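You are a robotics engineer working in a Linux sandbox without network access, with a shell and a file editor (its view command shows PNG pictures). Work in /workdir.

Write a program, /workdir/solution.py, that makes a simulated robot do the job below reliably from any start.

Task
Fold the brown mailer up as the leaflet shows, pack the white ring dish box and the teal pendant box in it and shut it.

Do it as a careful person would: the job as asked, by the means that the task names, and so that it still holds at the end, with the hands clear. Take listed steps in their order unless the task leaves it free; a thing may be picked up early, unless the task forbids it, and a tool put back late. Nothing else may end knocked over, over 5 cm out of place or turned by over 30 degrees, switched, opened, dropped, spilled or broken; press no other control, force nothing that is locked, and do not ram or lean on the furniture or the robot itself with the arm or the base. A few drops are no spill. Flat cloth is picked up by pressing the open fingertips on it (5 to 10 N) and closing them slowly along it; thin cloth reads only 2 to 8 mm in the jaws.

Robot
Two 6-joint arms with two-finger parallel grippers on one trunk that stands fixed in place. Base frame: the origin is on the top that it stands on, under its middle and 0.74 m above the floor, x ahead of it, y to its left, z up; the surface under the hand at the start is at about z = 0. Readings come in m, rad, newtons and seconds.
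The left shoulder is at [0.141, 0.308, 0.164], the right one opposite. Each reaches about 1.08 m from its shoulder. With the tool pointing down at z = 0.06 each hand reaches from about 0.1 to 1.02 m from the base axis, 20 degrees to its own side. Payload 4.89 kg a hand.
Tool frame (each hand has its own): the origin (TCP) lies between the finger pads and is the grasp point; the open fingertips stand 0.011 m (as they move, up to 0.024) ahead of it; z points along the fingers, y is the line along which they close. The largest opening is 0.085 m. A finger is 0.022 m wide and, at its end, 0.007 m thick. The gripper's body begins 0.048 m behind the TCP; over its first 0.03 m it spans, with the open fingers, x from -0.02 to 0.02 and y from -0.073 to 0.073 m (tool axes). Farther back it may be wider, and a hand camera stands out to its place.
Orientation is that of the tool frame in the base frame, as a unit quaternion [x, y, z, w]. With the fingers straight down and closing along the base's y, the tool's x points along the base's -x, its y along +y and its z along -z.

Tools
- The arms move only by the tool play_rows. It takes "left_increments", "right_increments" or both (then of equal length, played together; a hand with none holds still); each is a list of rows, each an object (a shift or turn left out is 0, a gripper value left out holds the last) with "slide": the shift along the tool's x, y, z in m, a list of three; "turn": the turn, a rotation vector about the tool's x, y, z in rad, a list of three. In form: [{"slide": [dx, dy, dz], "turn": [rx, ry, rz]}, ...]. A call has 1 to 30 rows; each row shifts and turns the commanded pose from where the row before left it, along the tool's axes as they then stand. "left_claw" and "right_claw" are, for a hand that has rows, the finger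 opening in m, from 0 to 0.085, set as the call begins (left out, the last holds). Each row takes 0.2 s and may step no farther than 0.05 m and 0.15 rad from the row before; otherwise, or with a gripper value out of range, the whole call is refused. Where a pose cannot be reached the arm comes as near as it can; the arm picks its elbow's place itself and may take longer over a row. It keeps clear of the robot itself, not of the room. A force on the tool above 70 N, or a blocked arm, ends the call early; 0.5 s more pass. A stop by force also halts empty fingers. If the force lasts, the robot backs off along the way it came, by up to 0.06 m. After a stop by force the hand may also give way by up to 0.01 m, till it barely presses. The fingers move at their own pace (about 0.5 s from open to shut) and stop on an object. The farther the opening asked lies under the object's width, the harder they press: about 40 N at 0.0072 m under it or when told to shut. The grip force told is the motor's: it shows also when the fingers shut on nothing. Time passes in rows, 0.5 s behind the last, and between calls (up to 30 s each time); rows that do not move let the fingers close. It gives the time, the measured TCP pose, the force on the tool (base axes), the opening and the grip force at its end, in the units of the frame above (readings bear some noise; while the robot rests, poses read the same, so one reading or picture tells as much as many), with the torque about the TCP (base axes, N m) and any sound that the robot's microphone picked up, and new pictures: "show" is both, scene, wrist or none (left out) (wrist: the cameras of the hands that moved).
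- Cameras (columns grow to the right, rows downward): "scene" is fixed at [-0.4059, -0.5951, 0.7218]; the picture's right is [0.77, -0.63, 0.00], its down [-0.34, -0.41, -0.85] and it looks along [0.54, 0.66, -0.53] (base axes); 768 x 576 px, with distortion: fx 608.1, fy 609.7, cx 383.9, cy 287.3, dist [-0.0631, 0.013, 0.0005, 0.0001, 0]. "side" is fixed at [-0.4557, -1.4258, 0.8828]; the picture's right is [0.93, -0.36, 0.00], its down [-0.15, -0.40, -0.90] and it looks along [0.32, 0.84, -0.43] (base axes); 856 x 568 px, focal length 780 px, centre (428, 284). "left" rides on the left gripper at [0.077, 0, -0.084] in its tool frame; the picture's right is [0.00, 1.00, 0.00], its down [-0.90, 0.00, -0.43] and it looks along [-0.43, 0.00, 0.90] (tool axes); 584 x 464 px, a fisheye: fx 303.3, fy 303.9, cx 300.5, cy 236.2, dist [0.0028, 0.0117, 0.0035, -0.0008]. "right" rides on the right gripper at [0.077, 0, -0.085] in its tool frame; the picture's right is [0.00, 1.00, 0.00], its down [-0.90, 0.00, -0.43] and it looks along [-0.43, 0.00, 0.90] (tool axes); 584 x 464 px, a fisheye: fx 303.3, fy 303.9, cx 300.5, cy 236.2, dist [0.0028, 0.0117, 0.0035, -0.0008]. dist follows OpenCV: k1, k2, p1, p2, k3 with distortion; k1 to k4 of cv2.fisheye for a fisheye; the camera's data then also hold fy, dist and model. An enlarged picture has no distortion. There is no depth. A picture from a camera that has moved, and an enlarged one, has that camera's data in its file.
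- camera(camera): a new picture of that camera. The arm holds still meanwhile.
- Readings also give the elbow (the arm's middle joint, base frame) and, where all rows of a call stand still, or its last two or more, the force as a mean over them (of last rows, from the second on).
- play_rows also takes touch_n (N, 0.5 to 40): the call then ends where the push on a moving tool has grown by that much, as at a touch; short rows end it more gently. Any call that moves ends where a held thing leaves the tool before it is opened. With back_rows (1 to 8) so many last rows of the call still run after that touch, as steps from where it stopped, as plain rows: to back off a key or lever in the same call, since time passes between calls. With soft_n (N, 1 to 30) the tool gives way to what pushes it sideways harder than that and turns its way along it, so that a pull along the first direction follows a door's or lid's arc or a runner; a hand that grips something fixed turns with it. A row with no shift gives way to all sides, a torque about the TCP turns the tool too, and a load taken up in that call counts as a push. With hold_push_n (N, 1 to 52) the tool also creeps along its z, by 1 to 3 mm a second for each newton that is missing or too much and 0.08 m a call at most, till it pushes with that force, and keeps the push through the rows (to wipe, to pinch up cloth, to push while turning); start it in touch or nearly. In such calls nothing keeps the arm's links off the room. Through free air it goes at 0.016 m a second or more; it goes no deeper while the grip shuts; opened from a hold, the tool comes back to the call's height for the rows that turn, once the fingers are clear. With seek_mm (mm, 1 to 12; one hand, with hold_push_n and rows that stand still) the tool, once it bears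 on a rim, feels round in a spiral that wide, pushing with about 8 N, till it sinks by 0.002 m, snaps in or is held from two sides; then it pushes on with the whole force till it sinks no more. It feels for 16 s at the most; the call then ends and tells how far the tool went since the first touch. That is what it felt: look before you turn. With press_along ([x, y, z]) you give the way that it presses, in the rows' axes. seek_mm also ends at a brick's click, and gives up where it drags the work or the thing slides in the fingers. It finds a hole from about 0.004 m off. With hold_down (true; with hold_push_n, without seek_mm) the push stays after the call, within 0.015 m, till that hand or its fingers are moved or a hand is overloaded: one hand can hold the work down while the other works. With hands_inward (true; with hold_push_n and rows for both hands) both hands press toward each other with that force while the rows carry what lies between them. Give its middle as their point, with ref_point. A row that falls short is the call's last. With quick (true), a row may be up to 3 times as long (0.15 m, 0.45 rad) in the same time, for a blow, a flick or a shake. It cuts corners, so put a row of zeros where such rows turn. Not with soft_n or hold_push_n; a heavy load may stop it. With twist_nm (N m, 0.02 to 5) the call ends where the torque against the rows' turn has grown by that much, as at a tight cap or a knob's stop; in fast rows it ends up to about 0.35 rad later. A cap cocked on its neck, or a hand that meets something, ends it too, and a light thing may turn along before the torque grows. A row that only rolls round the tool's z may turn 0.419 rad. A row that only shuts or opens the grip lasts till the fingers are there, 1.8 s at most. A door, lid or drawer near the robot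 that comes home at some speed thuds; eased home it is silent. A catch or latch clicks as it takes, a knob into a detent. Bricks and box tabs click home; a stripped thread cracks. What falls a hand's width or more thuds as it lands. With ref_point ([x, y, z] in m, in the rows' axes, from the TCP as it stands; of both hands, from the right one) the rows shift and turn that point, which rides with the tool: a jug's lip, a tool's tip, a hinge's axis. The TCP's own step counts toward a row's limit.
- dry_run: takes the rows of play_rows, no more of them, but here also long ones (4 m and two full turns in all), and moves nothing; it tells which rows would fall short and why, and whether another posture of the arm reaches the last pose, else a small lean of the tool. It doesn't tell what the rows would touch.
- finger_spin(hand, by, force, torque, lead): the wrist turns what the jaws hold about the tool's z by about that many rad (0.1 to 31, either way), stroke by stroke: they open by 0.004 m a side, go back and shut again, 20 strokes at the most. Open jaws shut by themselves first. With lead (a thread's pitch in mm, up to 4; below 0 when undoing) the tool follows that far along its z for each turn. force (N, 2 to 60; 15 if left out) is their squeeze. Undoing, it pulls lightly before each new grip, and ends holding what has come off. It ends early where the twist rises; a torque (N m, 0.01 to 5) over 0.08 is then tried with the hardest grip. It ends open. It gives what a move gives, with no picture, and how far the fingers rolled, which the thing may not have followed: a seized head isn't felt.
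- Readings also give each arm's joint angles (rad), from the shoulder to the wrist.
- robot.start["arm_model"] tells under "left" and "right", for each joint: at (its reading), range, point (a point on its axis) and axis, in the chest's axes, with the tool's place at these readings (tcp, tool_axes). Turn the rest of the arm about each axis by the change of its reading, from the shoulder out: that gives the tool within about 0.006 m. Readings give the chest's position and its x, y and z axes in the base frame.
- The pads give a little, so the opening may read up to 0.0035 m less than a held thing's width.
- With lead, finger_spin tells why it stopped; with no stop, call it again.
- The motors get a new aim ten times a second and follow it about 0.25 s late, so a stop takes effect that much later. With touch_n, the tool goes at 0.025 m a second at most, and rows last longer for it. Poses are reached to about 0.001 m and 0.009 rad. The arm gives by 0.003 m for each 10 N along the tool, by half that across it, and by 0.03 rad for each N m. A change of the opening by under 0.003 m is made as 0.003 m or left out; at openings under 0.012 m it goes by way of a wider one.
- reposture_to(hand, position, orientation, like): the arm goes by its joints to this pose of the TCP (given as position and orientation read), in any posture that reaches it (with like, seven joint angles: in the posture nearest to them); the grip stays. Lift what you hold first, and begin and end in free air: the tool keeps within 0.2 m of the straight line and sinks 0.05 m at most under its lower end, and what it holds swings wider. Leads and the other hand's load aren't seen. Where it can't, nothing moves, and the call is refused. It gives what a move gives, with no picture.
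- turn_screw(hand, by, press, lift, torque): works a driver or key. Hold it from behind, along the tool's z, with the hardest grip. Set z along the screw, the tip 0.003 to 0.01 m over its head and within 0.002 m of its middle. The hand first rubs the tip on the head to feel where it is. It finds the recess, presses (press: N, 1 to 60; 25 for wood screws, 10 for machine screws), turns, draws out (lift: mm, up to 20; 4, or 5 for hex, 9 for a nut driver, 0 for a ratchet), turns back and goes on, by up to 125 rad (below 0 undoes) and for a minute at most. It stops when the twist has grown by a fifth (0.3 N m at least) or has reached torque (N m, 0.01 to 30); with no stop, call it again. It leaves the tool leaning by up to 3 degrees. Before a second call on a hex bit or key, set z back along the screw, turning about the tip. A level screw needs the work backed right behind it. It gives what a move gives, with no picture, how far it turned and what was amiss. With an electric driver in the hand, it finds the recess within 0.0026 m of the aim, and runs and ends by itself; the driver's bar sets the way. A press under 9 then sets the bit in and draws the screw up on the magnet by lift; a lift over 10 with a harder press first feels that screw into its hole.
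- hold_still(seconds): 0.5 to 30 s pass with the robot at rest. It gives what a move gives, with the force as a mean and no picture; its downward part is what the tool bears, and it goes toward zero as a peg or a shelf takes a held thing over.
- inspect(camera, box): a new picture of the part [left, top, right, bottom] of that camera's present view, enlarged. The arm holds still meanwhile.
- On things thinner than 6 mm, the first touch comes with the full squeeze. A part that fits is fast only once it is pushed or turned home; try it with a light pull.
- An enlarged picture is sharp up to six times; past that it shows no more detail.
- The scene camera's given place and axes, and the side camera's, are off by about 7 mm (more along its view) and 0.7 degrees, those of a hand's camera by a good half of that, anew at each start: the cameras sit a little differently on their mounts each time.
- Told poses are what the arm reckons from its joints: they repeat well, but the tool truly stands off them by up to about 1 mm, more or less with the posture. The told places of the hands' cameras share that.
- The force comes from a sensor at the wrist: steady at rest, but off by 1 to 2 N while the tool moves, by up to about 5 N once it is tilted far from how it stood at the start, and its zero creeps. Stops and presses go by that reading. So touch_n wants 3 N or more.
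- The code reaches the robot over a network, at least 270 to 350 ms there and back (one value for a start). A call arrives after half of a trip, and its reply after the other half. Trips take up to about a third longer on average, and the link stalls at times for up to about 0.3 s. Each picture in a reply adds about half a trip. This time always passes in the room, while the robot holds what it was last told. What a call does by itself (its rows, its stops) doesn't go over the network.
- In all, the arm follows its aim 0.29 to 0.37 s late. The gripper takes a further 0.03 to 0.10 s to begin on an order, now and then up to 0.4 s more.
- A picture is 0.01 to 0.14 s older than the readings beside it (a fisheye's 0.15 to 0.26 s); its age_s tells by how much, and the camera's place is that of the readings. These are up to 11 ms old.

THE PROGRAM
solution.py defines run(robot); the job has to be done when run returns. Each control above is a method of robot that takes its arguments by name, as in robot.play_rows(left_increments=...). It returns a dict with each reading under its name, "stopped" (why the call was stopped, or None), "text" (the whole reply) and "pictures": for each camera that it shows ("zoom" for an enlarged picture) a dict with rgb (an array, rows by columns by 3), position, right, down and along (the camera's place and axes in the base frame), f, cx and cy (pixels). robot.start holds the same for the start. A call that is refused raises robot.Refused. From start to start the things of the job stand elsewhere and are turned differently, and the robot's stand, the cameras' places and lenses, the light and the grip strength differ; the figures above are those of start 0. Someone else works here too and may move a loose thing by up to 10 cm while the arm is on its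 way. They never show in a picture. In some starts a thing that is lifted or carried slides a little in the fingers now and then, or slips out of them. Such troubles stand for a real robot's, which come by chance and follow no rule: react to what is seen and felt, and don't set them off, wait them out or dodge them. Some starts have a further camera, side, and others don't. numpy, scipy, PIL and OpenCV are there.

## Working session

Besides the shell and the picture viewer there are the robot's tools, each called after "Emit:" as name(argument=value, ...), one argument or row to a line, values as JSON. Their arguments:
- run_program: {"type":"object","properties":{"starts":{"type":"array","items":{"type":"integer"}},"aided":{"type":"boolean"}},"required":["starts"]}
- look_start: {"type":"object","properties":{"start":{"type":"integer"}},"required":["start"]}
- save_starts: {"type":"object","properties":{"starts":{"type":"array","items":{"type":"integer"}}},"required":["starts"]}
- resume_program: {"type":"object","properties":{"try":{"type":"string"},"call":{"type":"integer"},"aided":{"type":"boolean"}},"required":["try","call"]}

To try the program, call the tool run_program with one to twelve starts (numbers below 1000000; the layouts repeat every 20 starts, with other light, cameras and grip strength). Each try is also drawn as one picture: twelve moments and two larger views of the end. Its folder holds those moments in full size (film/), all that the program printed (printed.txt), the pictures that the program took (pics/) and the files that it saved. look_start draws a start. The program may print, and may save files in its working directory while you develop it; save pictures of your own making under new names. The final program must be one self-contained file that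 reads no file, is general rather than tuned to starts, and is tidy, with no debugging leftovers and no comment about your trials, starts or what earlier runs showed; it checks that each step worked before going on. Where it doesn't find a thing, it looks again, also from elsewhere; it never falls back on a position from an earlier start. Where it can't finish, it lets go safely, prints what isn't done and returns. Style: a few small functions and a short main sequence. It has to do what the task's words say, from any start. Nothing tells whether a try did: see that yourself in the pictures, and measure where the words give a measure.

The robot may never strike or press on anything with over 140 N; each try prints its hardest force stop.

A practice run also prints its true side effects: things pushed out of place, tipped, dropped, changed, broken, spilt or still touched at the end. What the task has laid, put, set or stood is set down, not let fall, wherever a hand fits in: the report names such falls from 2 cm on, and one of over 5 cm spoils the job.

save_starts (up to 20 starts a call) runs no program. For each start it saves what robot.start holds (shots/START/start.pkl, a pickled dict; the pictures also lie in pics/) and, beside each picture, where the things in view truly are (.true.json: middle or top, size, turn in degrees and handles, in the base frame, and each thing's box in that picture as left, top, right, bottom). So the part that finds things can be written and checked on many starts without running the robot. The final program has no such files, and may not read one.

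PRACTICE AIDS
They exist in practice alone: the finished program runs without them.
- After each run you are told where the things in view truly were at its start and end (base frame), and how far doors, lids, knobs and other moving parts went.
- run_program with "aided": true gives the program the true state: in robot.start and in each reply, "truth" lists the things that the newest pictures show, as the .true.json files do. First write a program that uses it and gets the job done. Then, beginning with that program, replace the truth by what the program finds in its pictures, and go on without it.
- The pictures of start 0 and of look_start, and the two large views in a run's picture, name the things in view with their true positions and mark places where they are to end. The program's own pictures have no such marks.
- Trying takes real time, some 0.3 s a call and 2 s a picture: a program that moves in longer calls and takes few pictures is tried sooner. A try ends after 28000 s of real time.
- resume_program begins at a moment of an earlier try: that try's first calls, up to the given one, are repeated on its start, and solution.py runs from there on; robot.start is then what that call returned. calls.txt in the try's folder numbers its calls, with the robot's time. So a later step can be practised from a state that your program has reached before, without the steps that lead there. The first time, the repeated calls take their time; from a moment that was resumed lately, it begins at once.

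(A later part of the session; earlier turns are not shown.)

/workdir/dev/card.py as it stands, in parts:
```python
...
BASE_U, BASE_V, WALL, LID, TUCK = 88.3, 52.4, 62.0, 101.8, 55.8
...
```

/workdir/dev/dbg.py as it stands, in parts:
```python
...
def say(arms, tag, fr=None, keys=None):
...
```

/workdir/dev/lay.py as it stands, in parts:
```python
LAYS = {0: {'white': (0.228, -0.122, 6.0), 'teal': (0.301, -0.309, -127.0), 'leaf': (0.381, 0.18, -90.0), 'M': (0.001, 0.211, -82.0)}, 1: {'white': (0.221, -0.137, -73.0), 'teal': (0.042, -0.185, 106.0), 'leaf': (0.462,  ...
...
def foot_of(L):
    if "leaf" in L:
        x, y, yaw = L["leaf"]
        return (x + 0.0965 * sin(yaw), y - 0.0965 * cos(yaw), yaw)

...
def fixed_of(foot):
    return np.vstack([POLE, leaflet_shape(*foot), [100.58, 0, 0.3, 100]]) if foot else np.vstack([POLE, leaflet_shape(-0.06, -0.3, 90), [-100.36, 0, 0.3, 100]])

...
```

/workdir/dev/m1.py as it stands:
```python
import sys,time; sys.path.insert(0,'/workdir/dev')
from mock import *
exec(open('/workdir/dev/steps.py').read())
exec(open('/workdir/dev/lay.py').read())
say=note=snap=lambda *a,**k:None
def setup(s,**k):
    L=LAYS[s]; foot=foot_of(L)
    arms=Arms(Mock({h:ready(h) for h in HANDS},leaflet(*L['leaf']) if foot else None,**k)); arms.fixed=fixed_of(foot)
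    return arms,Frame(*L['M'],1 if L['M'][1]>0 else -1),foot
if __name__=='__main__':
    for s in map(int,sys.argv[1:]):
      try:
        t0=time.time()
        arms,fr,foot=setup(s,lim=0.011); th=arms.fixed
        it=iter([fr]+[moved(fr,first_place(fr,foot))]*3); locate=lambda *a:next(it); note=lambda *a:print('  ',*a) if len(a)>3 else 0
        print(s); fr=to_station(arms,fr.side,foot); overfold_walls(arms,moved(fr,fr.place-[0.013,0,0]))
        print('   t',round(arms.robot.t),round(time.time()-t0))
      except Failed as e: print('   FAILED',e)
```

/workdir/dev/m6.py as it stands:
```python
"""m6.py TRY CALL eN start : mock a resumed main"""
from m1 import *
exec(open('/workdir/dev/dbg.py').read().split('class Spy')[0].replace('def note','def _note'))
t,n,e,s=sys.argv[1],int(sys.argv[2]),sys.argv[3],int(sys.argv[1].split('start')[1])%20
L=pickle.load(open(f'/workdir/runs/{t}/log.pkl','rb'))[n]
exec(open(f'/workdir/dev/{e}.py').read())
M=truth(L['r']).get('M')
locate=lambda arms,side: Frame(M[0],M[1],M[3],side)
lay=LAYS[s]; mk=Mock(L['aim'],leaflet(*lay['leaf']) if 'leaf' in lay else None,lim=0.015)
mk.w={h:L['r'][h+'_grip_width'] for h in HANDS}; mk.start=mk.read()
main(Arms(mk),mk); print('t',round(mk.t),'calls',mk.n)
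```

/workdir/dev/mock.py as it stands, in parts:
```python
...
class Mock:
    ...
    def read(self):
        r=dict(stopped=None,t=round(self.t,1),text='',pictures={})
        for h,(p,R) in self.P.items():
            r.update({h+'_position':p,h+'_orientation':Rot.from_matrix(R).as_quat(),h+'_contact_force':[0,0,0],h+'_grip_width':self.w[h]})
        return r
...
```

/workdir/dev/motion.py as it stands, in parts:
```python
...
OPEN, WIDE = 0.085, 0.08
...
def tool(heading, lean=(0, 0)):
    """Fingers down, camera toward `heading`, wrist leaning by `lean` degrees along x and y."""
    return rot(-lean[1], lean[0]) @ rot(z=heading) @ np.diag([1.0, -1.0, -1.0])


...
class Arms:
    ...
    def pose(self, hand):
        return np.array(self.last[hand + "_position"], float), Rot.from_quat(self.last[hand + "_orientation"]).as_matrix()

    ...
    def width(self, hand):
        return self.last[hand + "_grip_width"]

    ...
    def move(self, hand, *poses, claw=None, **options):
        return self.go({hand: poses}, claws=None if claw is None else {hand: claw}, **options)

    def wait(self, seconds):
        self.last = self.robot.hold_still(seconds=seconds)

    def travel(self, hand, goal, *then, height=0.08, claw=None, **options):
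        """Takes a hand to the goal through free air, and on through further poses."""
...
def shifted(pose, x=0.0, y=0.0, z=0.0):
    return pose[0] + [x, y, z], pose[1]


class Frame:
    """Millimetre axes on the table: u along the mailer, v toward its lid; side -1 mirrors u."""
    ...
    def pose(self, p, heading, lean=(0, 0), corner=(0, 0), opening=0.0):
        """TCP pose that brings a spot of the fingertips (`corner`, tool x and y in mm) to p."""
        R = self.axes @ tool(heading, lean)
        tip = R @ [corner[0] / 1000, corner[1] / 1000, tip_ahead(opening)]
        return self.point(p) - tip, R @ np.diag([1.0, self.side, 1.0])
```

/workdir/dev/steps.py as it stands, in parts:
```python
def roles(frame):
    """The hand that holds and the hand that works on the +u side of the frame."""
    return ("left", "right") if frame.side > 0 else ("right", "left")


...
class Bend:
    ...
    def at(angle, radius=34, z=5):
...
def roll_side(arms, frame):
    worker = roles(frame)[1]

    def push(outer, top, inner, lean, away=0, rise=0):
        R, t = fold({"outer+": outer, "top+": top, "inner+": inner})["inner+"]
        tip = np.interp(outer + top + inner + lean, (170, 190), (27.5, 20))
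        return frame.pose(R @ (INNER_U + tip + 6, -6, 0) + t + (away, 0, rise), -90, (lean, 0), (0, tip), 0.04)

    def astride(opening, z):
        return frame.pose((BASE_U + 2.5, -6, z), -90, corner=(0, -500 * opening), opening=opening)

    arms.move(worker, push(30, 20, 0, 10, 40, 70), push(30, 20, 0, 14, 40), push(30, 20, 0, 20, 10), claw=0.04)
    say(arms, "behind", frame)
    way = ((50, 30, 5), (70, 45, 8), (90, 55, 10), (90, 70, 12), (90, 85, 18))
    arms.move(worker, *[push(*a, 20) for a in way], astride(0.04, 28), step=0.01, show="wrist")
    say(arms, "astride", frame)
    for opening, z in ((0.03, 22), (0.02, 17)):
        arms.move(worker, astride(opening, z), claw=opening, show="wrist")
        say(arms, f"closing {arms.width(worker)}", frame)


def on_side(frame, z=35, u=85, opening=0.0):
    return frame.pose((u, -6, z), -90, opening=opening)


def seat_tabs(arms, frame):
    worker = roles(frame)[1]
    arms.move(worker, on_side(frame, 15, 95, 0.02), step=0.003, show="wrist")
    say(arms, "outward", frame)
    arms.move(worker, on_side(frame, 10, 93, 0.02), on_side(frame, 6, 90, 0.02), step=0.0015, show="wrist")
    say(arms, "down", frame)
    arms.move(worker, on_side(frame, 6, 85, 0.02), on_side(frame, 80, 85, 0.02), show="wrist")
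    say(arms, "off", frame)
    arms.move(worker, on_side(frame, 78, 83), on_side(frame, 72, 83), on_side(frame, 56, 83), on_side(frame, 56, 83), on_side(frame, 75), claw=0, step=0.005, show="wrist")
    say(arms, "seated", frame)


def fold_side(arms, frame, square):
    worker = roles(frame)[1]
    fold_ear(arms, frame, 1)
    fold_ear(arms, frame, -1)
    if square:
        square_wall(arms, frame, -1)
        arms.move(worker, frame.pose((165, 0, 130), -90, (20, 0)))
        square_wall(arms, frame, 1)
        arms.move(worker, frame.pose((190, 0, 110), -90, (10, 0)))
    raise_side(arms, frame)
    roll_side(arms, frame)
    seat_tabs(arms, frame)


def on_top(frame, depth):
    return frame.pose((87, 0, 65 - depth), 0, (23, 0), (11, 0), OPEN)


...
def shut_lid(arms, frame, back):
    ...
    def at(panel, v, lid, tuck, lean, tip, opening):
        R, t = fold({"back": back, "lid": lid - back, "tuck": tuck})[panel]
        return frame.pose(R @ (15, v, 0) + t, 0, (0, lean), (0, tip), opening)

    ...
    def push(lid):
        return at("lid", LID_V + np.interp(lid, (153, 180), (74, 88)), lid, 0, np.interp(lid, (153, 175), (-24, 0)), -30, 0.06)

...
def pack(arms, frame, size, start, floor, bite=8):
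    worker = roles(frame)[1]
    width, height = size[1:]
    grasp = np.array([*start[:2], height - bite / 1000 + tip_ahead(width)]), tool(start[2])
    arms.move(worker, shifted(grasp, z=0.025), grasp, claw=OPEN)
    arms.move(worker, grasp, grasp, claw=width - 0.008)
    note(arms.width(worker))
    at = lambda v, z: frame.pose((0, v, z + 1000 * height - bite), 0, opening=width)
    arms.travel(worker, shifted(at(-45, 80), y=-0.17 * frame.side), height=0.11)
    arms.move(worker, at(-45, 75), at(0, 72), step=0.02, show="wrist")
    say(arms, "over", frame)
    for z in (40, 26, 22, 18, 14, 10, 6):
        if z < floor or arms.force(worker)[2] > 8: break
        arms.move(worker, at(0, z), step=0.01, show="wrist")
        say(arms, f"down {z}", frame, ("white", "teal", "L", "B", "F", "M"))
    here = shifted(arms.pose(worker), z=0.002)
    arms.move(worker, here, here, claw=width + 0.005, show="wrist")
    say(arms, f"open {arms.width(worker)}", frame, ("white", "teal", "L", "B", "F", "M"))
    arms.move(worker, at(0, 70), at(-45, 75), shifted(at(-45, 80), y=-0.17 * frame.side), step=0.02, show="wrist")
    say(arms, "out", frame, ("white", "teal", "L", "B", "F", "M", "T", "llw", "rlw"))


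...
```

```bash
cd /workdir && ./nt runs/034_start0 | cut -c1-220; ./nt runs/033_start0 | cut -c1-220 | tail -20; cat nt
```

```text
#88 hold t=310.6 L[0 1 2]e0.9 R[-1 -5 35]e11.5 B=84.8 F=84.6 M=(0.206,-0.117,0.002,-89.0,0) lbe=92.5 lfe=90.7 liw=43.4 low=89.8 lwt=93.2
#89 closing 0.0313 t=312.5 L[1 1 2]e1.1 R[-1 -4 35]e11.5 lfe=92.0 liw=53.8
#90 closing 0.0223 t=314.7 L[1 2 1]e0.7 R[ 0 -4 35]e11.5 lbe=91.1 lfe=90.5 liw=65.6
#91 shut 0.0093 t=316.3 L[ 3 2 -6]e2.4 R[-1 -4 36]e11.6 lbe=89.5 liw=110.3 lwt=69.8
#92 down 24 0.0093 t=318.1 L[10 -3 20]e6.2 R[ 0 -4 34]e11.5
#93 down 19 0.0093 t=319.8 L[13 -4 33]e11.1 R[-1 -4 35]e11.5
#94 down 15 0.0096 t=321.2 L[14 -5 39]e14.4 R[-2 -4 35]e11.5 M=(0.206,-0.117,0.001,-89.0,0) liw=103.9 lwt=76.4
#95 eased t=322.6 L[ 3 -2 0]e0.3 R[-2 -4 35]e11.5 M=(0.206,-0.117,0.002,-89.0,0) liw=101.1 lwt=79.3
#96 open t=324.3 L[0 0 0]e0.4 R[-2 -3 35]e11.5 liw=99.8
#75 squared t=275.3 L[-1 0 1]e1.0 R[-2 -5 38]e11.4 B=76.0 F=84.3 M=(0.205,-0.117,0.002,-89.0,0) lfe=89.4
#78 squared t=283.2 L[0 0 1]e1.2 R[-1 -5 38]e11.4 B=84.8 M=(0.206,-0.117,0.002,-89.0,0) lbe=90.0
#81 edge t=288.9 L[12 3 6]e2.7 R[-1 -5 38]e11.4
#82 arc 26 t=292.8 L[ 3 -1 2]e0.6 R[-1 -4 38]e11.4 liw=15.7 lwt=33.1
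#83 arc 50 t=295.2 L[1 0 0]e0.5 R[-1 -4 38]e11.4 low=25.9 lwt=34.4
#84 up t=298.4 L[1 0 2]e1.1 R[-1 -4 38]e11.4 T=13.2 liw=12.3 lwt=31.4
#85 let go t=300.9 L[0 0 0]e0.4 R[-1 -4 38]e11.4 liw=4.1 lwt=16.3
#86 behind t=303.3 L[0 0 0]e0.3 R[-1 -4 38]e11.3 low=36.7
#87 astride t=308.6 L[0 1 3]e1.2 R[-1 -4 38]e11.3 lbe=92.6 lfe=90.8 liw=43.4 low=89.8 lwt=93.2
 STOPPED 88 stopped in row 1 (left hand): the held thing left the tool; the commanded pose is now the measured one
#89 closing 0.0301 t=312.1 L[0 0 3]e0.9 R[-1 -5 37]e11.3 liw=58.1
#90 closing 0.0229 t=313.8 L[ 1 -1 14]e4.6 R[-1 -6 36]e11.3 lfe=89.4 liw=66.8 lwt=94.7
 STOPPED 91 stopped in row 5 (left hand): the held thing left the tool; the commanded pose is now the measured one
 STOPPED 92 stopped in row 5 (left hand): the held thing left the tool; the commanded pose is now the measured one
 STOPPED 93 stopped in row 5 (left hand): the held thing left the tool; the commanded pose is now the measured one
 STOPPED 94 stopped in row 5 (left hand): the held thing left the tool; the commanded pose is now the measured one
#95 outward t=327.0 L[-14 -1 12]e8.2 R[10 -2 37]e12.3 M=(0.207,-0.109,0.002,-89.0,0) lbe=89.3 liw=75.1 lwt=89.2
#96 down t=330.1 L[-2 0 17]e7.5 R[10 -2 36]e12.3
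 STOPPED 97 stopped in row 3 (right hand): the force on the tool passed its limit at 70 N (the readings are from after the stop); the commanded pose is now the measured one
#97 failed t=331.8 L[-1 -4 13]e0.0 R[-2 -1 16]e0.0 B=83.1 M=(0.208,-0.117,0.002,-90.0,0) stopped:stopped in row 3 (right hand): the force on the tool passed its limit at 70 N (the reading stops so far:1, the hardest at 7
#!/bin/bash
# notes of a run, showing only angles that changed
python3 - "${1:-$(/workdir/last)}" <<'PY'
import sys,re
seen={}
for line in open(sys.argv[1]+'/notes.txt'):
    def sub(m):
        k,v=m[1],m[2]
        old=seen.get(k)
        if old is not None and (v==old or (k not in('M','white','teal') and abs(float(v)-float(old))<1.2)): return ''
        seen[k]=v; return m[0].replace(', ',',')
    print(re.sub(r' (?!t=)(\w+)=(\([^)]*\)|-?[\d.]+)',sub,line.rstrip()).replace('  ',' ')[:230])
PY
```

```bash
cd /workdir && python3 - <<'E'
s=open('dev/steps.py').read()
a=s.index("    def astride(opening, z):"); b=s.index("def fold_side(")
new='''    arms.move(worker, push(30, 20, 0, 10, 40, 70), push(30, 20, 0, 14, 40), push(30, 20, 0, 20, 10), claw=0.04)
    say(arms, "behind", frame)
    way = ((50, 30, 5), (70, 45, 8), (90, 55, 10), (90, 70, 12), (90, 85, 18))
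    arms.move(worker, *[push(*a, 20) for a in way], astride(frame, 0.04, 28), step=0.01, show="wrist")
    say(arms, "astride", frame)


def astride(frame, opening, z):
    return frame.pose((BASE_U + 2.5, -6, z), -90, corner=(0, -500 * opening), opening=opening)


def on_side(frame, z=35, u=85, opening=0.0):
    return frame.pose((u, -6, z), -90, opening=opening)


def seat_tabs(arms, frame):
    worker = roles(frame)[1]
    for opening in (0.031, 0.022):
        arms.move(worker, astride(frame, opening, 26), claw=opening)
    arms.move(worker, *[astride(frame, 0.012, 33)] * 2, claw=0)
    say(arms, f"shut {arms.width(worker)}", frame)
    arms.move(worker, astride(frame, 0.012, 14), step=0.004, show="wrist")
    say(arms, f"down {arms.width(worker)}", frame)
    arms.move(worker, arms.pose(worker))
    arms.move(worker, on_side(frame, 30), on_side(frame, 30), on_side(frame, 78), claw=0.03, show="wrist")
    say(arms, "off", frame)
    arms.move(worker, on_side(frame, 78, 83), on_side(frame, 72, 83), on_side(frame, 56, 83), on_side(frame, 56, 83), on_side(frame, 75), claw=0, step=0.005, show="wrist")
    say(arms, "seated", frame)


'''
open('dev/steps.py','w').write(s[:a]+new+s[b:])
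E
./mk -r 028_start0 73 motion card room cam dbg steps lay e12
```

```text
(no output)
```

Emit:
resume_program(
  try="028_start0",
  call=73,
  aided=true,
)

```text
start 0: the program ran to its end; ended at 535 s after 102 calls; force stops 1, the hardest at 78 N; side effects: parcel lid is still touched; parcel flap is still touched; parcel left roll is still touched; ring dish box was dropped, not set down; white ring dish box was let fall 7 cm into its place; picture: runs/035_start0/film.png
truly, at the start (base frame, m): brown mailer middle [0.001, 0.211, 0.002], turned -82.0 degrees; white ring dish box middle [0.228, -0.122, 0.01], turned 6.0 degrees; brown mailer inside top [0.005, 0.211, 0.003], turned -82.0 degrees; teal pendant box middle [0.301, -0.309, 0.009], turned -127.0 degrees; mailer leaflet middle [0.381, 0.18, 0.133], turned -90.0 degrees; brown mailer right lid wing middle [0.179, 0.135, 0.002], turned to 0.0 degrees (shut 90.0, open 0.0)
truly, at the end (base frame, m): brown mailer middle [0.198, -0.012, 0.011], turned -105.0 degrees; white ring dish box middle [0.318, -0.184, 0.01], turned 90.0 degrees; brown mailer inside top [0.201, -0.013, 0.013], turned -105.0 degrees; teal pendant box middle [0.191, -0.007, 0.02], turned -105.0 degrees; brown mailer left wall top middle [0.209, 0.073, 0.071], turned to 92.7 degrees (shut 90.0, open 0.0); brown mailer tuck flap middle [0.158, -0.001, 0.145], turned to 93.5 degrees (shut 90.0, open 0.0); brown mailer lid middle [0.207, -0.014, 0.122], turned to 25.2 degrees (shut 90.0, open 0.0); brown mailer left outer wall middle [0.215, 0.075, 0.041], turned to 89.6 degrees (shut 90.0, open 0.0); brown mailer left inner wall middle [0.213, 0.068, 0.041], turned to 86.6 degrees (shut 90.0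, open 0.0); brown mailer left lid wing middle [0.208, 0.061, 0.108], turned to 99.0 degrees (shut 90.0, open 0.0); brown mailer right lid wing middle [0.169, -0.088, 0.108], turned to 80.1 degrees (shut 90.0, open 0.0); brown mailer right wall top middle [0.166, -0.092, 0.071], turned to 95.5 degrees (shut 90.0, open 0.0); brown mailer back wall middle [0.242, -0.024, 0.05], turned to 91.1 degrees (shut 90.0, open 0.0); brown mailer front wall middle [0.142, 0.003, 0.032], turned to 89.6 degrees (shut 90.0, open 0.0); brown mailer right inner wall middle [0.172, -0.09, 0.041], turned to 84.8 degrees (shut 90.0, open 0.0); brown mailer right outer wall middle [0.17, -0.096, 0.041], turned to 89.6 degrees (shut 90.0, open 0.0)
truly, parts that move: brown mailer right lid wing turns from 90 (shut) to 0 (open) degrees: 0 at the start, 0 to 172 on the way, 80.1 at the end; brown mailer right front ear turns from 90 (shut) to 0 (open) degrees: -0.8 at the start, -0.8 to 161.1 on the way, 89.5 at the end; brown mailer right outer wall turns from 90 (shut) to 0 (open) degrees: 0.1 at the start, 0.1 to 90.4 on the way, 89.6 at the end; brown mailer front wall turns from 90 (shut) to 0 (open) degrees: 80.1 at the start, 80.1 to 89.6 on the way, 89.6 at the end; brown mailer right back ear turns from 90 (shut) to 0 (open) degrees: -0.6 at the start, -0.6 to 155.1 on the way, 89.4 at the end; brown mailer back wall turns from 90 (shut) to 0 (open) degrees: 76 at the start, 76 to 91.1 on the way, 91.1 at the end; brown mailer right wall top turns from 90 (shut) to 0 (open) degrees: 0.1 at the start, 0.1 to 99.2 on the way, 95.5 at the end; brown mailer left inner wall turns from 90 (shut) to 0 (open) degrees: 1.2 at the start, 1.1 to 109.4 on the way, 86.6 at the end
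FAILED stopped in row 3 (right hand): the force on the tool passed its limit at 78 N (the readings are from after the stop); the commanded pose is now the measured one
```

```bash
cd /workdir && ./nt; ls runs/035_start0/pics | tail -40 | tr '\n' ' '
```

```text
#75 squared t=275.3 L[-1 0 1]e0.9 R[-2 -5 38]e11.4 B=76.0 F=84.3 M=(0.205,-0.117,0.002,-89.0,0) lfe=89.4
#78 squared t=283.2 L[0 0 1]e1.0 R[-1 -5 38]e11.4 B=84.8 M=(0.206,-0.117,0.002,-89.0,0) lbe=90.0
#81 edge t=288.9 L[12 1 7]e2.8 R[-1 -5 38]e11.4
#82 arc 26 t=292.8 L[ 3 -1 1]e1.2 R[-1 -4 38]e11.4 liw=16.1 lwt=32.2
#83 arc 50 t=295.2 L[1 0 0]e0.9 R[-1 -4 38]e11.4 low=25.9 lwt=33.7
#84 up t=298.5 L[1 0 2]e0.9 R[-1 -4 38]e11.4 T=13.3 liw=13.2 lwt=32.2
#85 let go t=300.9 L[0 0 0]e1.2 R[-1 -4 38]e11.4 liw=4.4 lwt=16.1
#86 behind t=303.3 L[0 0 0]e1.2 R[-1 -4 38]e11.3 low=36.3
#87 astride t=308.6 L[-1 1 3]e1.2 R[-1 -4 38]e11.3 lbe=92.8 lfe=91.0 liw=43.5 low=89.8 lwt=93.1
 STOPPED 88 stopped in row 1 (left hand): the held thing left the tool; the commanded pose is now the measured one
#91 shut 0.0093 t=314.7 L[ 2 3 -6]e2.8 R[-1 -5 37]e11.4 lbe=89.5 lfe=89.5 liw=109.4 lwt=70.7
#92 down 0.0096 t=316.7 L[11 -7 39]e14.3 R[ 0 -3 34]e11.3 M=(0.206,-0.117,0.001,-89.0,0) liw=98.1 lwt=82.3 heard:click, click
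#94 off t=320.0 L[0 0 0]e0.7 R[-1 -5 37]e11.3 B=87.5 F=87.5 M=(0.206,-0.117,0.002,-89.0,0) liw=95.7 lwt=83.6
#95 seated t=323.6 L[0 0 0]e0.3 R[-1 -4 36]e11.3 liw=87.8 lwt=91.5
#99 station B t=333.4 L[ 5 -3 17]e5.3 R[-1 0 0]e0.2 M=(0.207,0.115,0.003,-90.0,1) lwt=93.0
#101 ear over t=340.9 L[ 0 -4 17]e4.7 R[ 1 -2 -3]e0.6 M=(0.207,0.117,0.002,-90.0,1) rbe=155.1
#103 ear free t=348.8 L[ 0 -1 18]e4.6 R[-1 0 -2]e0.7 M=(0.207,0.116,0.002,-90.0,0) rbe=90.5
#105 ear over t=356.1 L[ 1 -1 15]e4.4 R[ 0 1 -2]e1.2 M=(0.207,0.117,0.002,-90.0,0) rfe=161.1
#107 ear free t=363.8 L[ 0 -3 16]e4.4 R[ 0 0 -2]e1.2 rfe=93.2
#109 edge t=368.5 L[-2 0 14]e4.0 R[9 1 4]e2.6 M=(0.207,0.118,0.002,-90.0,0)
#110 arc 26 t=372.4 L[-4 0 14]e4.1 R[ 3 -2 1]e0.6 M=(0.207,0.119,0.002,-90.0,0) riw=16.2 rwt=33.5
#111 arc 50 t=374.8 L[-3 0 13]e4.1 R[ 1 -1 -1]e0.4 row=23.6 rwt=36.1
#112 up t=378.0 L[-1 1 12]e4.0 R[0 0 0]e0.7 M=(0.207,0.118,0.002,-90.0,0) riw=13.3 rwt=34.1
#113 let go t=380.5 L[ 0 2 11]e4.2 R[ 0 0 -1]e0.7 riw=4.6 rwt=17.4
#114 behind t=382.9 L[ 0 2 12]e4.1 R[ 0 0 -1]e0.5 M=(0.207,0.117,0.002,-90.0,0) row=35.7
#115 astride t=388.1 L[ 1 1 12]e4.0 R[-1 0 2]e1.2 riw=37.7 row=90.1 rwt=99.0
 STOPPED 116 stopped in row 1 (right hand): the held thing left the tool; the commanded pose is now the measured one
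#119 shut 0.0093 t=394.8 L[ 0 0 13]e3.8 R[ 2 -1 -2]e1.9 M=(0.207,0.116,0.003,-90.0,1) rfe=89.5 riw=110.6 rwt=69.4
#120 down 0.0096 t=396.9 L[ 1 0 15]e3.8 R[11 -4 32]e12.3 M=(0.207,0.117,0.002,-90.0,0) llw=-2.6 riw=99.6 rwt=80.8 heard:click, click
#122 off t=400.1 L[ 0 2 13]e3.8 R[ 0 -1 -1]e0.9 riw=98.0
#123 seated t=403.8 L[ 2 0 12]e3.7 R[-1 0 -1]e0.5 riw=86.4 rwt=92.9
#125 centre t=408.4 L[-5 -1 13]e3.4 R[-1 -1 -1]e0.4 B=89.2 F=89.2 M=(0.216,0.0,0.002,-90.0,0)
#127 wing 40 t=413.3 L[-3 -1 13]e3.4 R[ 1 2 -1]e0.6 M=(0.215,-0.001,0.002,-91.0,0) rlw=32.0
#128 wing 130 t=416.1 L[-3 -1 13]e3.5 R[ 2 -1 -1]e0.7 M=(0.216,-0.001,0.002,-90.0,1) liw=86.6 rlw=139.6
#129 wing 160 t=417.8 L[-2 -1 12]e3.5 R[ 1 -3 -2]e0.5 L=-5.3 M=(0.217,-0.001,0.002,-90.0,1) T=10.8 rlw=172.0
#131 wing free t=425.3 L[-1 0 12]e3.7 R[-1 0 -2]e0.2 M=(0.217,-0.002,0.002,-90.0,0) rlw=100.6
#133 on top t=431.4 L[-1 0 12]e3.6 R[ 2 -8 34]e11.2 M=(0.218,-0.001,0.002,-89.0,0) rlw=140.1 rwt=94.4
#134 let go t=434.9 L[-1 0 0]e0.8 R[-2 -7 34]e11.2 B=88.0 M=(0.219,-0.001,0.002,-89.0,0)
#136 wing 40 t=439.8 L[1 3 2]e0.3 R[-2 -6 33]e11.1 llw=38.0 rlw=144.1
#137 wing 130 t=442.6 L[2 0 2]e1.0 R[-2 -6 33]e11.0 llw=132.7 rlw=138.8
#138 wing 160 t=444.3 L[ 1 -1 1]e1.1 R[-2 -5 33]e11.0 L=-3.9 llw=170.4 rlw=134.9
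#140 wing free t=451.7 L[0 0 1]e0.7 R[-1 -4 33]e11.0 llw=99.1
#142 on top t=457.9 L[ 4 -7 38]e10.9 R[-1 -4 33]e11.0 llw=136.7
 STOPPED 143 stopped in row 3 (right hand): the held thing left the tool; the commanded pose is now the measured one
0.0539
 STOPPED 148 stopped in row 9 (right hand): the held thing left the tool; the commanded pose is now the measured one
#150 over t=477.3 L[-1 -3 35]e10.6 R[-1 -1 -1]e0.4 M=(0.22,-0.002,0.002,-90.0,0) llw=130.9 rlw=100.6
#151 down 40 t=479.4 L[-1 -3 35]e10.6 R[-1 -1 0]e0.5 teal=(0.381,-0.39,0.009,-90.0,0) white=(0.318,-0.184,0.01,90.0,0)
#152 down 26 t=481.0 L[-1 -3 34]e10.5 R[ 0 -1 1]e0.9
#153 down 22 t=482.4 L[-1 -3 34]e10.5 R[ 0 -1 2]e1.0
#154 down 18 t=483.9 L[-1 -3 34]e10.5 R[ 0 -1 2]e0.8
#155 down 14 t=485.3 L[-1 -3 34]e10.5 R[-1 -1 1]e1.1 M=(0.221,-0.002,0.002,-90.0,0)
#156 down 10 t=486.8 L[-1 -3 34]e10.5 R[ 0 -1 0]e0.8
#157 down 6 t=488.2 L[-1 -3 34]e10.4 R[ 0 -1 4]e1.9
#158 open 0.0589 t=490.5 L[-1 -3 34]e10.3 R[-1 0 0]e0.2 M=(0.221,-0.002,0.002,-90.0,1)
#159 out t=494.9 L[-2 -3 34]e10.3 R[ 0 -1 -1]e1.1 L=-2.5 M=(0.221,-0.002,0.002,-90.0,0) llw=126.6 rlw=81.1
0.0521
#164 over t=508.4 L[-2 -3 34]e10.5 R[ 0 -2 0]e0.5 L=-3.8 M=(0.221,-0.003,0.002,-90.0,0) rlw=100.7
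#165 down 40 t=510.5 L[-1 -3 33]e10.5 R[ 0 -1 0]e1.3 teal=(0.216,0.001,0.045,-90.0,0)
#166 down 26 t=512.1 L[ 0 -3 33]e10.5 R[ 0 -2 0]e0.5 teal=(0.216,0.001,0.031,-90.0,0)
#167 open 0.0567 t=513.8 L[-1 -3 33]e10.4 R[-1 -1 -1]e0.9 teal=(0.216,0.001,0.012,-90.0,0)
#168 out t=518.0 L[-1 -2 33]e10.3 R[-1 0 0]e0.6 L=-2.2 llw=124.9 rlw=81.0 teal=(0.216,0.0,0.012,-90.0,0)
#170 grip (102, 65) t=524.7 L[-3 -5 32]e9.9 R[ 1 1 14]e5.7 B=89.2 L=8.2 T=56.8 llw=127.8
#171 grip (128, 95) t=527.1 L[-7 -6 28]e7.6 R[ 8 10 17]e7.9 L=27.5 M=(0.206,-0.008,0.003,-100.0,1) T=58.4 llw=99.1 riw=84.3 rwt=96.1
 STOPPED 172 stopped in row 1 (left hand): the held thing left the tool; the commanded pose is now the measured one
#173 grip (140, 110) t=530.5 L[-8 -6 26]e7.6 R[ 4 5 11]e2.1 M=(0.201,-0.01,0.004,-103.0,2) T=79.7
#174 grip (153, 108) t=532.6 L[-13 -11 31]e8.5 R[ 1 17 46]e17.9 B=90.6 M=(0.199,-0.011,0.008,-104.0,7) T=96.3
 STOPPED 175 stopped in row 3 (right hand): the force on the tool passed its limit at 78 N (the readings are from after the stop); the commanded pose is now the measured one
#175 failed t=534.4 L[1 1 4]e0.0 R[-1 -2 8]e0.0 L=25.3 M=(0.198,-0.012,0.011,-105.0,10) stopped:stopped in row 3 (right hand): the force on the tool passed its limit at 78 N (the reading stops so far:1, the hardest at 78 N
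193_right.json 193_right.png 194_right.json 194_right.png 195_right.json 195_right.png 196_right.json 196_right.png 197_right.json 197_right.png 198_right.json 198_right.png 199_right.json 199_right.png 201_right.json 201_right.png 206_right.json 206_right.png 207_right.json 207_right.png 208_right.json 208_right.png 209_right.json 209_right.png 210_right.json 210_right.png 213_right.json 213_right.png 214_right.json 214_right.png 215_right.json 215_right.png 216_left.json 216_left.png 216_right.json 216_right.png 217_right.json 217_right.png 218_right.json 218_right.png 
```

View /workdir/runs/035_start0/film.png

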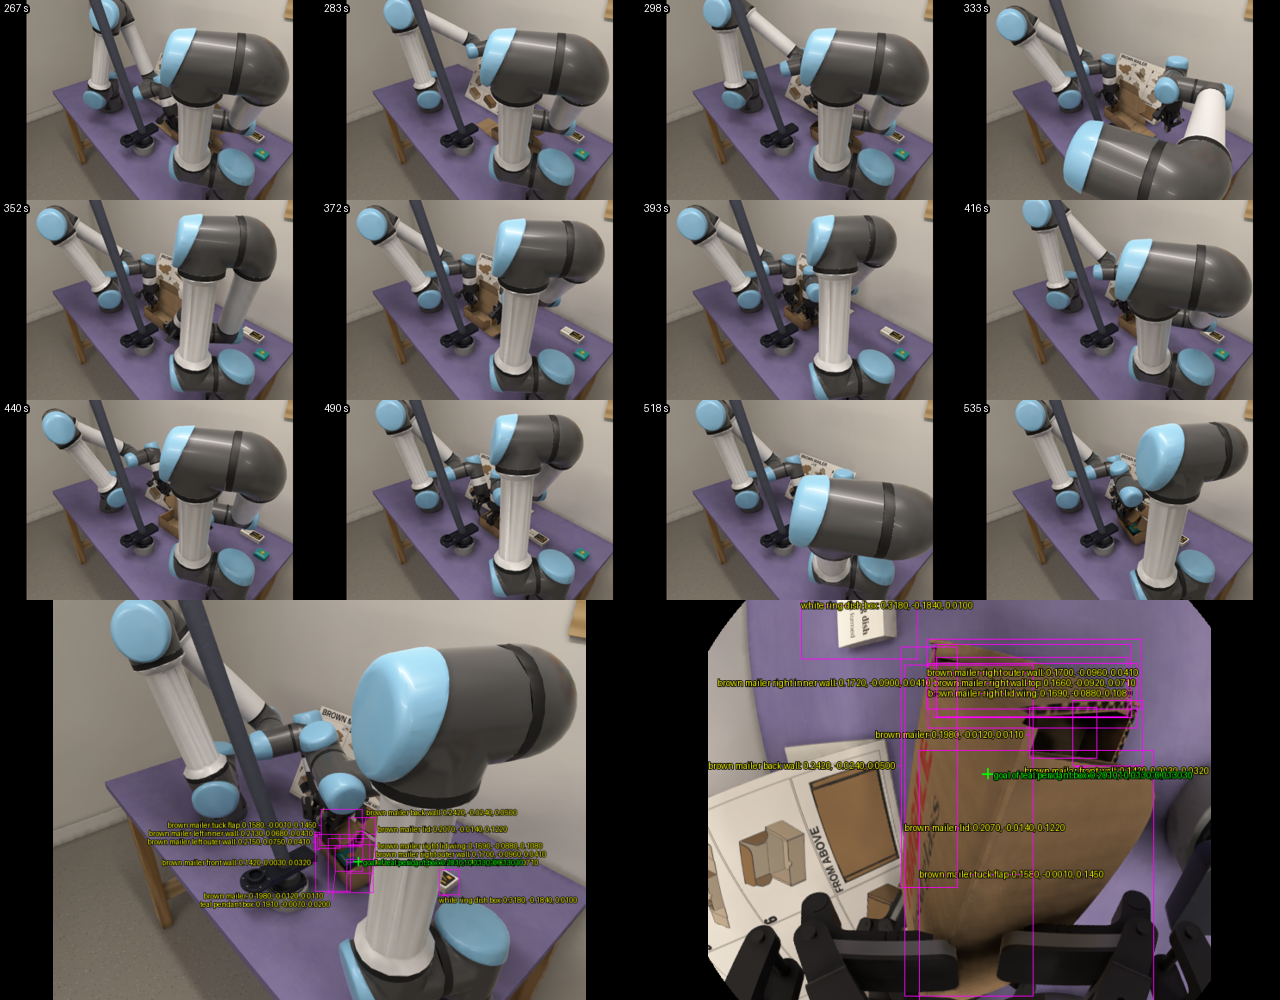

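```bash
cd /workdir && python3 - <<'E'
s=open('dev/steps.py').read()
s=s.replace('''    arms.travel(worker, shifted(at(-45, 80), y=-0.17 * frame.side), height=0.11)
    arms.move(worker, at(-45, 75), at(0, 72), step=0.02, show="wrist")''','''    arms.travel(worker, shifted(at(-30, 15), y=-0.18 * frame.side), height=0.045)
    arms.move(worker, shifted(at(-62, 75), y=-0.15 * frame.side), at(-62, 72), at(0, 72), show="wrist")''')
s=s.replace('''at(0, 70), at(-45, 75), shifted(at(-45, 80), y=-0.17 * frame.side), step=0.02''','''at(0, 62), at(-62, 65), shifted(at(-62, 75), y=-0.15 * frame.side), step=0.02''')
open('dev/steps.py','w').write(s)
E
cat > dev/e11.py <<'E'

def main(arms, robot):
    arms.fixed = fixed_of(foot_of(LAYS[0]))
    goal = (0.22, -0.002, -90)
    fl, fr = Frame(*goal, -1), Frame(*goal, 1)
    arms.move("right", on_top(fr, -20), fr.pose((170, -30, 120), 0, (10, 0)))
    for size, park, floor in (((.108, .054, .02), (0.47, -0.29, -90), 3), ((.052, .052, .018), (0.381, -0.39, -90), 23)):
        arms.travel("right", (np.r_[park[:2], 0.08], tool(park[2])), height=0.11, claw=OPEN, show="wrist")
        say(arms, "above", fr, ("white", "teal"))
        pack(arms, fr, size, park, floor)
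    shut_lid(arms, fr, 88)
    arms.move("left", on_top(fl, -60))
    arms.wait(10)
    say(arms, "end", fr)
E
./mk -r 035_start0 142 motion card room cam dbg steps lay e11; python3 dev/m6.py 035_start0 142 e11 | tail -50 | cut -c1-200
```

```text
t 81 calls 34
```

Emit:
resume_program(
  try="035_start0",
  call=142,
  aided=true,
)

```text
start 0: the program ran to its end; ended at 557 s after 39 calls; force stops 0; side effects: none; picture: runs/036_start0/film.png
truly, at the start (base frame, m): brown mailer middle [0.001, 0.211, 0.002], turned -82.0 degrees; white ring dish box middle [0.228, -0.122, 0.01], turned 6.0 degrees; brown mailer inside top [0.005, 0.211, 0.003], turned -82.0 degrees; teal pendant box middle [0.301, -0.309, 0.009], turned -127.0 degrees; mailer leaflet middle [0.381, 0.18, 0.133], turned -90.0 degrees; brown mailer right lid wing middle [0.179, 0.135, 0.002], turned to 0.0 degrees (shut 90.0, open 0.0)
truly, at the end (base frame, m): brown mailer middle [0.22, -0.01, 0.002], turned -94.0 degrees; white ring dish box middle [0.218, -0.011, 0.013], turned 85.0 degrees; brown mailer inside top [0.224, -0.01, 0.003], turned -94.0 degrees; teal pendant box middle [0.218, -0.009, 0.032], turned -95.0 degrees; brown mailer tuck flap middle [0.169, -0.006, 0.14], turned to 17.0 degrees (shut 90.0, open 0.0); brown mailer left lid wing middle [0.224, 0.063, 0.079], turned to 98.9 degrees (shut 90.0, open 0.0); brown mailer left wall top middle [0.227, 0.075, 0.063], turned to 92.6 degrees (shut 90.0, open 0.0); brown mailer lid middle [0.232, -0.011, 0.096], turned to 48.8 degrees (shut 90.0, open 0.0); brown mailer left outer wall middle [0.227, 0.078, 0.033], turned to 89.6 degrees (shut 90.0, open 0.0); brown mailer left inner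 wall middle [0.226, 0.071, 0.033], turned to 86.7 degrees (shut 90.0, open 0.0); brown mailer right lid wing middle [0.212, -0.083, 0.079], turned to 100.3 degrees (shut 90.0, open 0.0); brown mailer front wall middle [0.168, -0.006, 0.032], turned to 89.6 degrees (shut 90.0, open 0.0); brown mailer right wall top middle [0.213, -0.095, 0.063], turned to 93.2 degrees (shut 90.0, open 0.0); brown mailer back wall middle [0.272, -0.014, 0.033], turned to 91.0 degrees (shut 90.0, open 0.0); brown mailer right inner wall middle [0.214, -0.091, 0.033], turned to 86.1 degrees (shut 90.0, open 0.0); brown mailer right outer wall middle [0.213, -0.098, 0.033], turned to 89.6 degrees (shut 90.0, open 0.0)
truly, parts that move: brown mailer right lid wing turns from 90 (shut) to 0 (open) degrees: 0 at the start, 0 to 172 on the way, 100.3 at the end; brown mailer right front ear turns from 90 (shut) to 0 (open) degrees: -0.8 at the start, -0.8 to 161.1 on the way, 89.5 at the end; brown mailer right outer wall turns from 90 (shut) to 0 (open) degrees: 0.1 at the start, 0.1 to 90.4 on the way, 89.6 at the end; brown mailer front wall turns from 90 (shut) to 0 (open) degrees: 80.1 at the start, 80.1 to 89.6 on the way, 89.6 at the end; brown mailer right back ear turns from 90 (shut) to 0 (open) degrees: -0.6 at the start, -0.6 to 155.1 on the way, 89.4 at the end; brown mailer back wall turns from 90 (shut) to 0 (open) degrees: 76 at the start, 76 to 91.2 on the way, 91 at the end; brown mailer right wall top turns from 90 (shut) to 0 (open) degrees: 0.1 at the start, 0.1 to 99.2 on the way, 93.2 at the end; brown mailer left inner wall turns from 90 (shut) to 0 (open) degrees: 1.2 at the start, 1.1 to 109.4 on the way, 86.7 at the end
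```

```bash
cd /workdir && ./nt
```

```text
 STOPPED 143 stopped in row 3 (right hand): the held thing left the tool; the commanded pose is now the measured one
#145 above t=464.6 L[-2 -2 37]e10.8 R[0 0 0]e0.0 teal=(0.381,-0.39,0.009,-90.0,0) white=(0.47,-0.29,0.01,90.0,0)
0.0539
#149 over t=474.0 L[-2 -2 34]e10.7 R[ 0 -2 -2]e0.9 B=88.2 F=89.5 L=-6.5 M=(0.22,-0.002,0.002,-90.0,0) T=9.2 lfe=89.5 liw=86.6 llw=130.6 low=89.6 lwt=92.7 riw=85.8 rlw=100.6 row=89.6 rwt=93.6
#150 down 40 t=476.0 L[-1 -2 34]e10.7 R[ 0 -1 1]e0.9 white=(0.22,-0.003,0.051,90.0,0)
#151 down 26 t=477.7 L[-1 -3 35]e10.7 R[-1 -2 0]e1.3 white=(0.219,-0.003,0.037,90.0,0)
#152 down 22 t=479.1 L[-1 -2 35]e10.6 R[ 0 -1 0]e1.2 L=-7.7 white=(0.22,-0.003,0.033,90.0,0)
#153 down 18 t=480.5 L[-1 -2 34]e10.4 R[-1 -1 1]e1.0 B=87.0 white=(0.219,-0.003,0.029,90.0,0)
#154 down 14 t=481.9 L[-1 -2 34]e10.5 R[ 0 -2 2]e1.6 white=(0.22,-0.004,0.025,90.0,0)
#155 down 10 t=483.4 L[ 0 -2 34]e10.6 R[ 0 -3 1]e1.6 white=(0.22,-0.004,0.021,90.0,0)
#156 down 6 t=484.8 L[-1 -2 34]e10.4 R[ 0 -3 2]e1.2 B=85.5 M=(0.221,-0.002,0.002,-90.0,0) white=(0.22,-0.003,0.017,90.0,0)
#157 open 0.0589 t=487.1 L[-1 -2 33]e10.3 R[-1 -3 -1]e0.8 M=(0.222,-0.003,0.002,-89.0,0) white=(0.221,-0.003,0.014,91.0,0)
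#158 out t=491.3 L[ 0 -2 33]e10.2 R[-1 0 0]e0.5 B=87.6 L=-3.8 llw=122.3 white=(0.221,-0.004,0.013,90.0,0)
#159 above t=494.9 L[ 0 -2 33]e10.2 R[ 0 -1 0]e0.0
0.0521
#163 over t=504.4 L[-1 -2 32]e10.1 R[-1 -1 -1]e1.2 L=-5.5 M=(0.222,-0.003,0.002,-90.0,0)
#164 down 40 t=506.4 L[ 0 -2 33]e10.1 R[ 0 -1 0]e1.4 teal=(0.221,-0.002,0.05,-90.0,0)
#165 down 26 t=508.1 L[ 0 -2 33]e10.0 R[-1 -2 2]e0.9 L=-7.3 teal=(0.22,-0.002,0.036,-90.0,0)
#166 open 0.0567 t=509.7 L[ 0 -2 32]e9.9 R[ 0 -1 0]e1.0 L=-5.4 M=(0.223,-0.003,0.002,-90.0,0) teal=(0.22,-0.002,0.032,-90.0,0)
#167 out t=513.8 L[ 0 -2 32]e9.9 R[-1 -1 0]e1.0 llw=116.5
#169 grip (102, 65) t=520.5 L[-4 -5 31]e9.3 R[ 2 0 15]e4.7 B=89.6 L=8.6 T=55.8 llw=125.6 rfe=89.5
#170 grip (128, 95) t=522.9 L[-8 -5 28]e7.7 R[0 0 5]e1.8 B=87.8 L=42.9 T=36.0 llw=128.5
#171 grip (140, 110) t=524.6 L[-10 -5 27]e7.5 R[-1 -2 8]e3.0 B=86.1 L=56.0 T=38.6 llw=131.9
#172 grip (153, 108) t=526.4 L[-9 -3 24]e6.6 R[ 0 -3 8]e2.8 L=69.3 M=(0.223,-0.005,0.002,-91.0,0) T=32.6
#173 push 162 t=528.3 L[-2 -4 22]e5.9 R[0 0 2]e0.5 L=77.3 M=(0.22,-0.008,0.002,-94.0,0) T=23.7 llw=99.0
#174 push 180 t=531.1 L[-7 -4 21]e5.9 R[ 6 8 23]e10.0 L=80.3 T=17.7
#175 push 186 t=533.5 L[-13 -4 22]e5.4 R[11 12 36]e15.1 L=82.2
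 STOPPED 177 stopped in row 3 (right hand): the held thing left the tool; the commanded pose is now the measured one
#178 released t=542.9 L[-4 -3 20]e5.3 R[0 0 0]e0.5 B=91.2 L=50.2 M=(0.22,-0.009,0.002,-94.0,0)
 STOPPED 179 stopped in row 2 (left hand): the held thing left the tool; the commanded pose is now the measured one
#181 end t=556.8 L[0 0 1]e0.8 R[ 0 -1 0]e0.3 L=48.8 M=(0.22,-0.01,0.002,-94.0,0)
```

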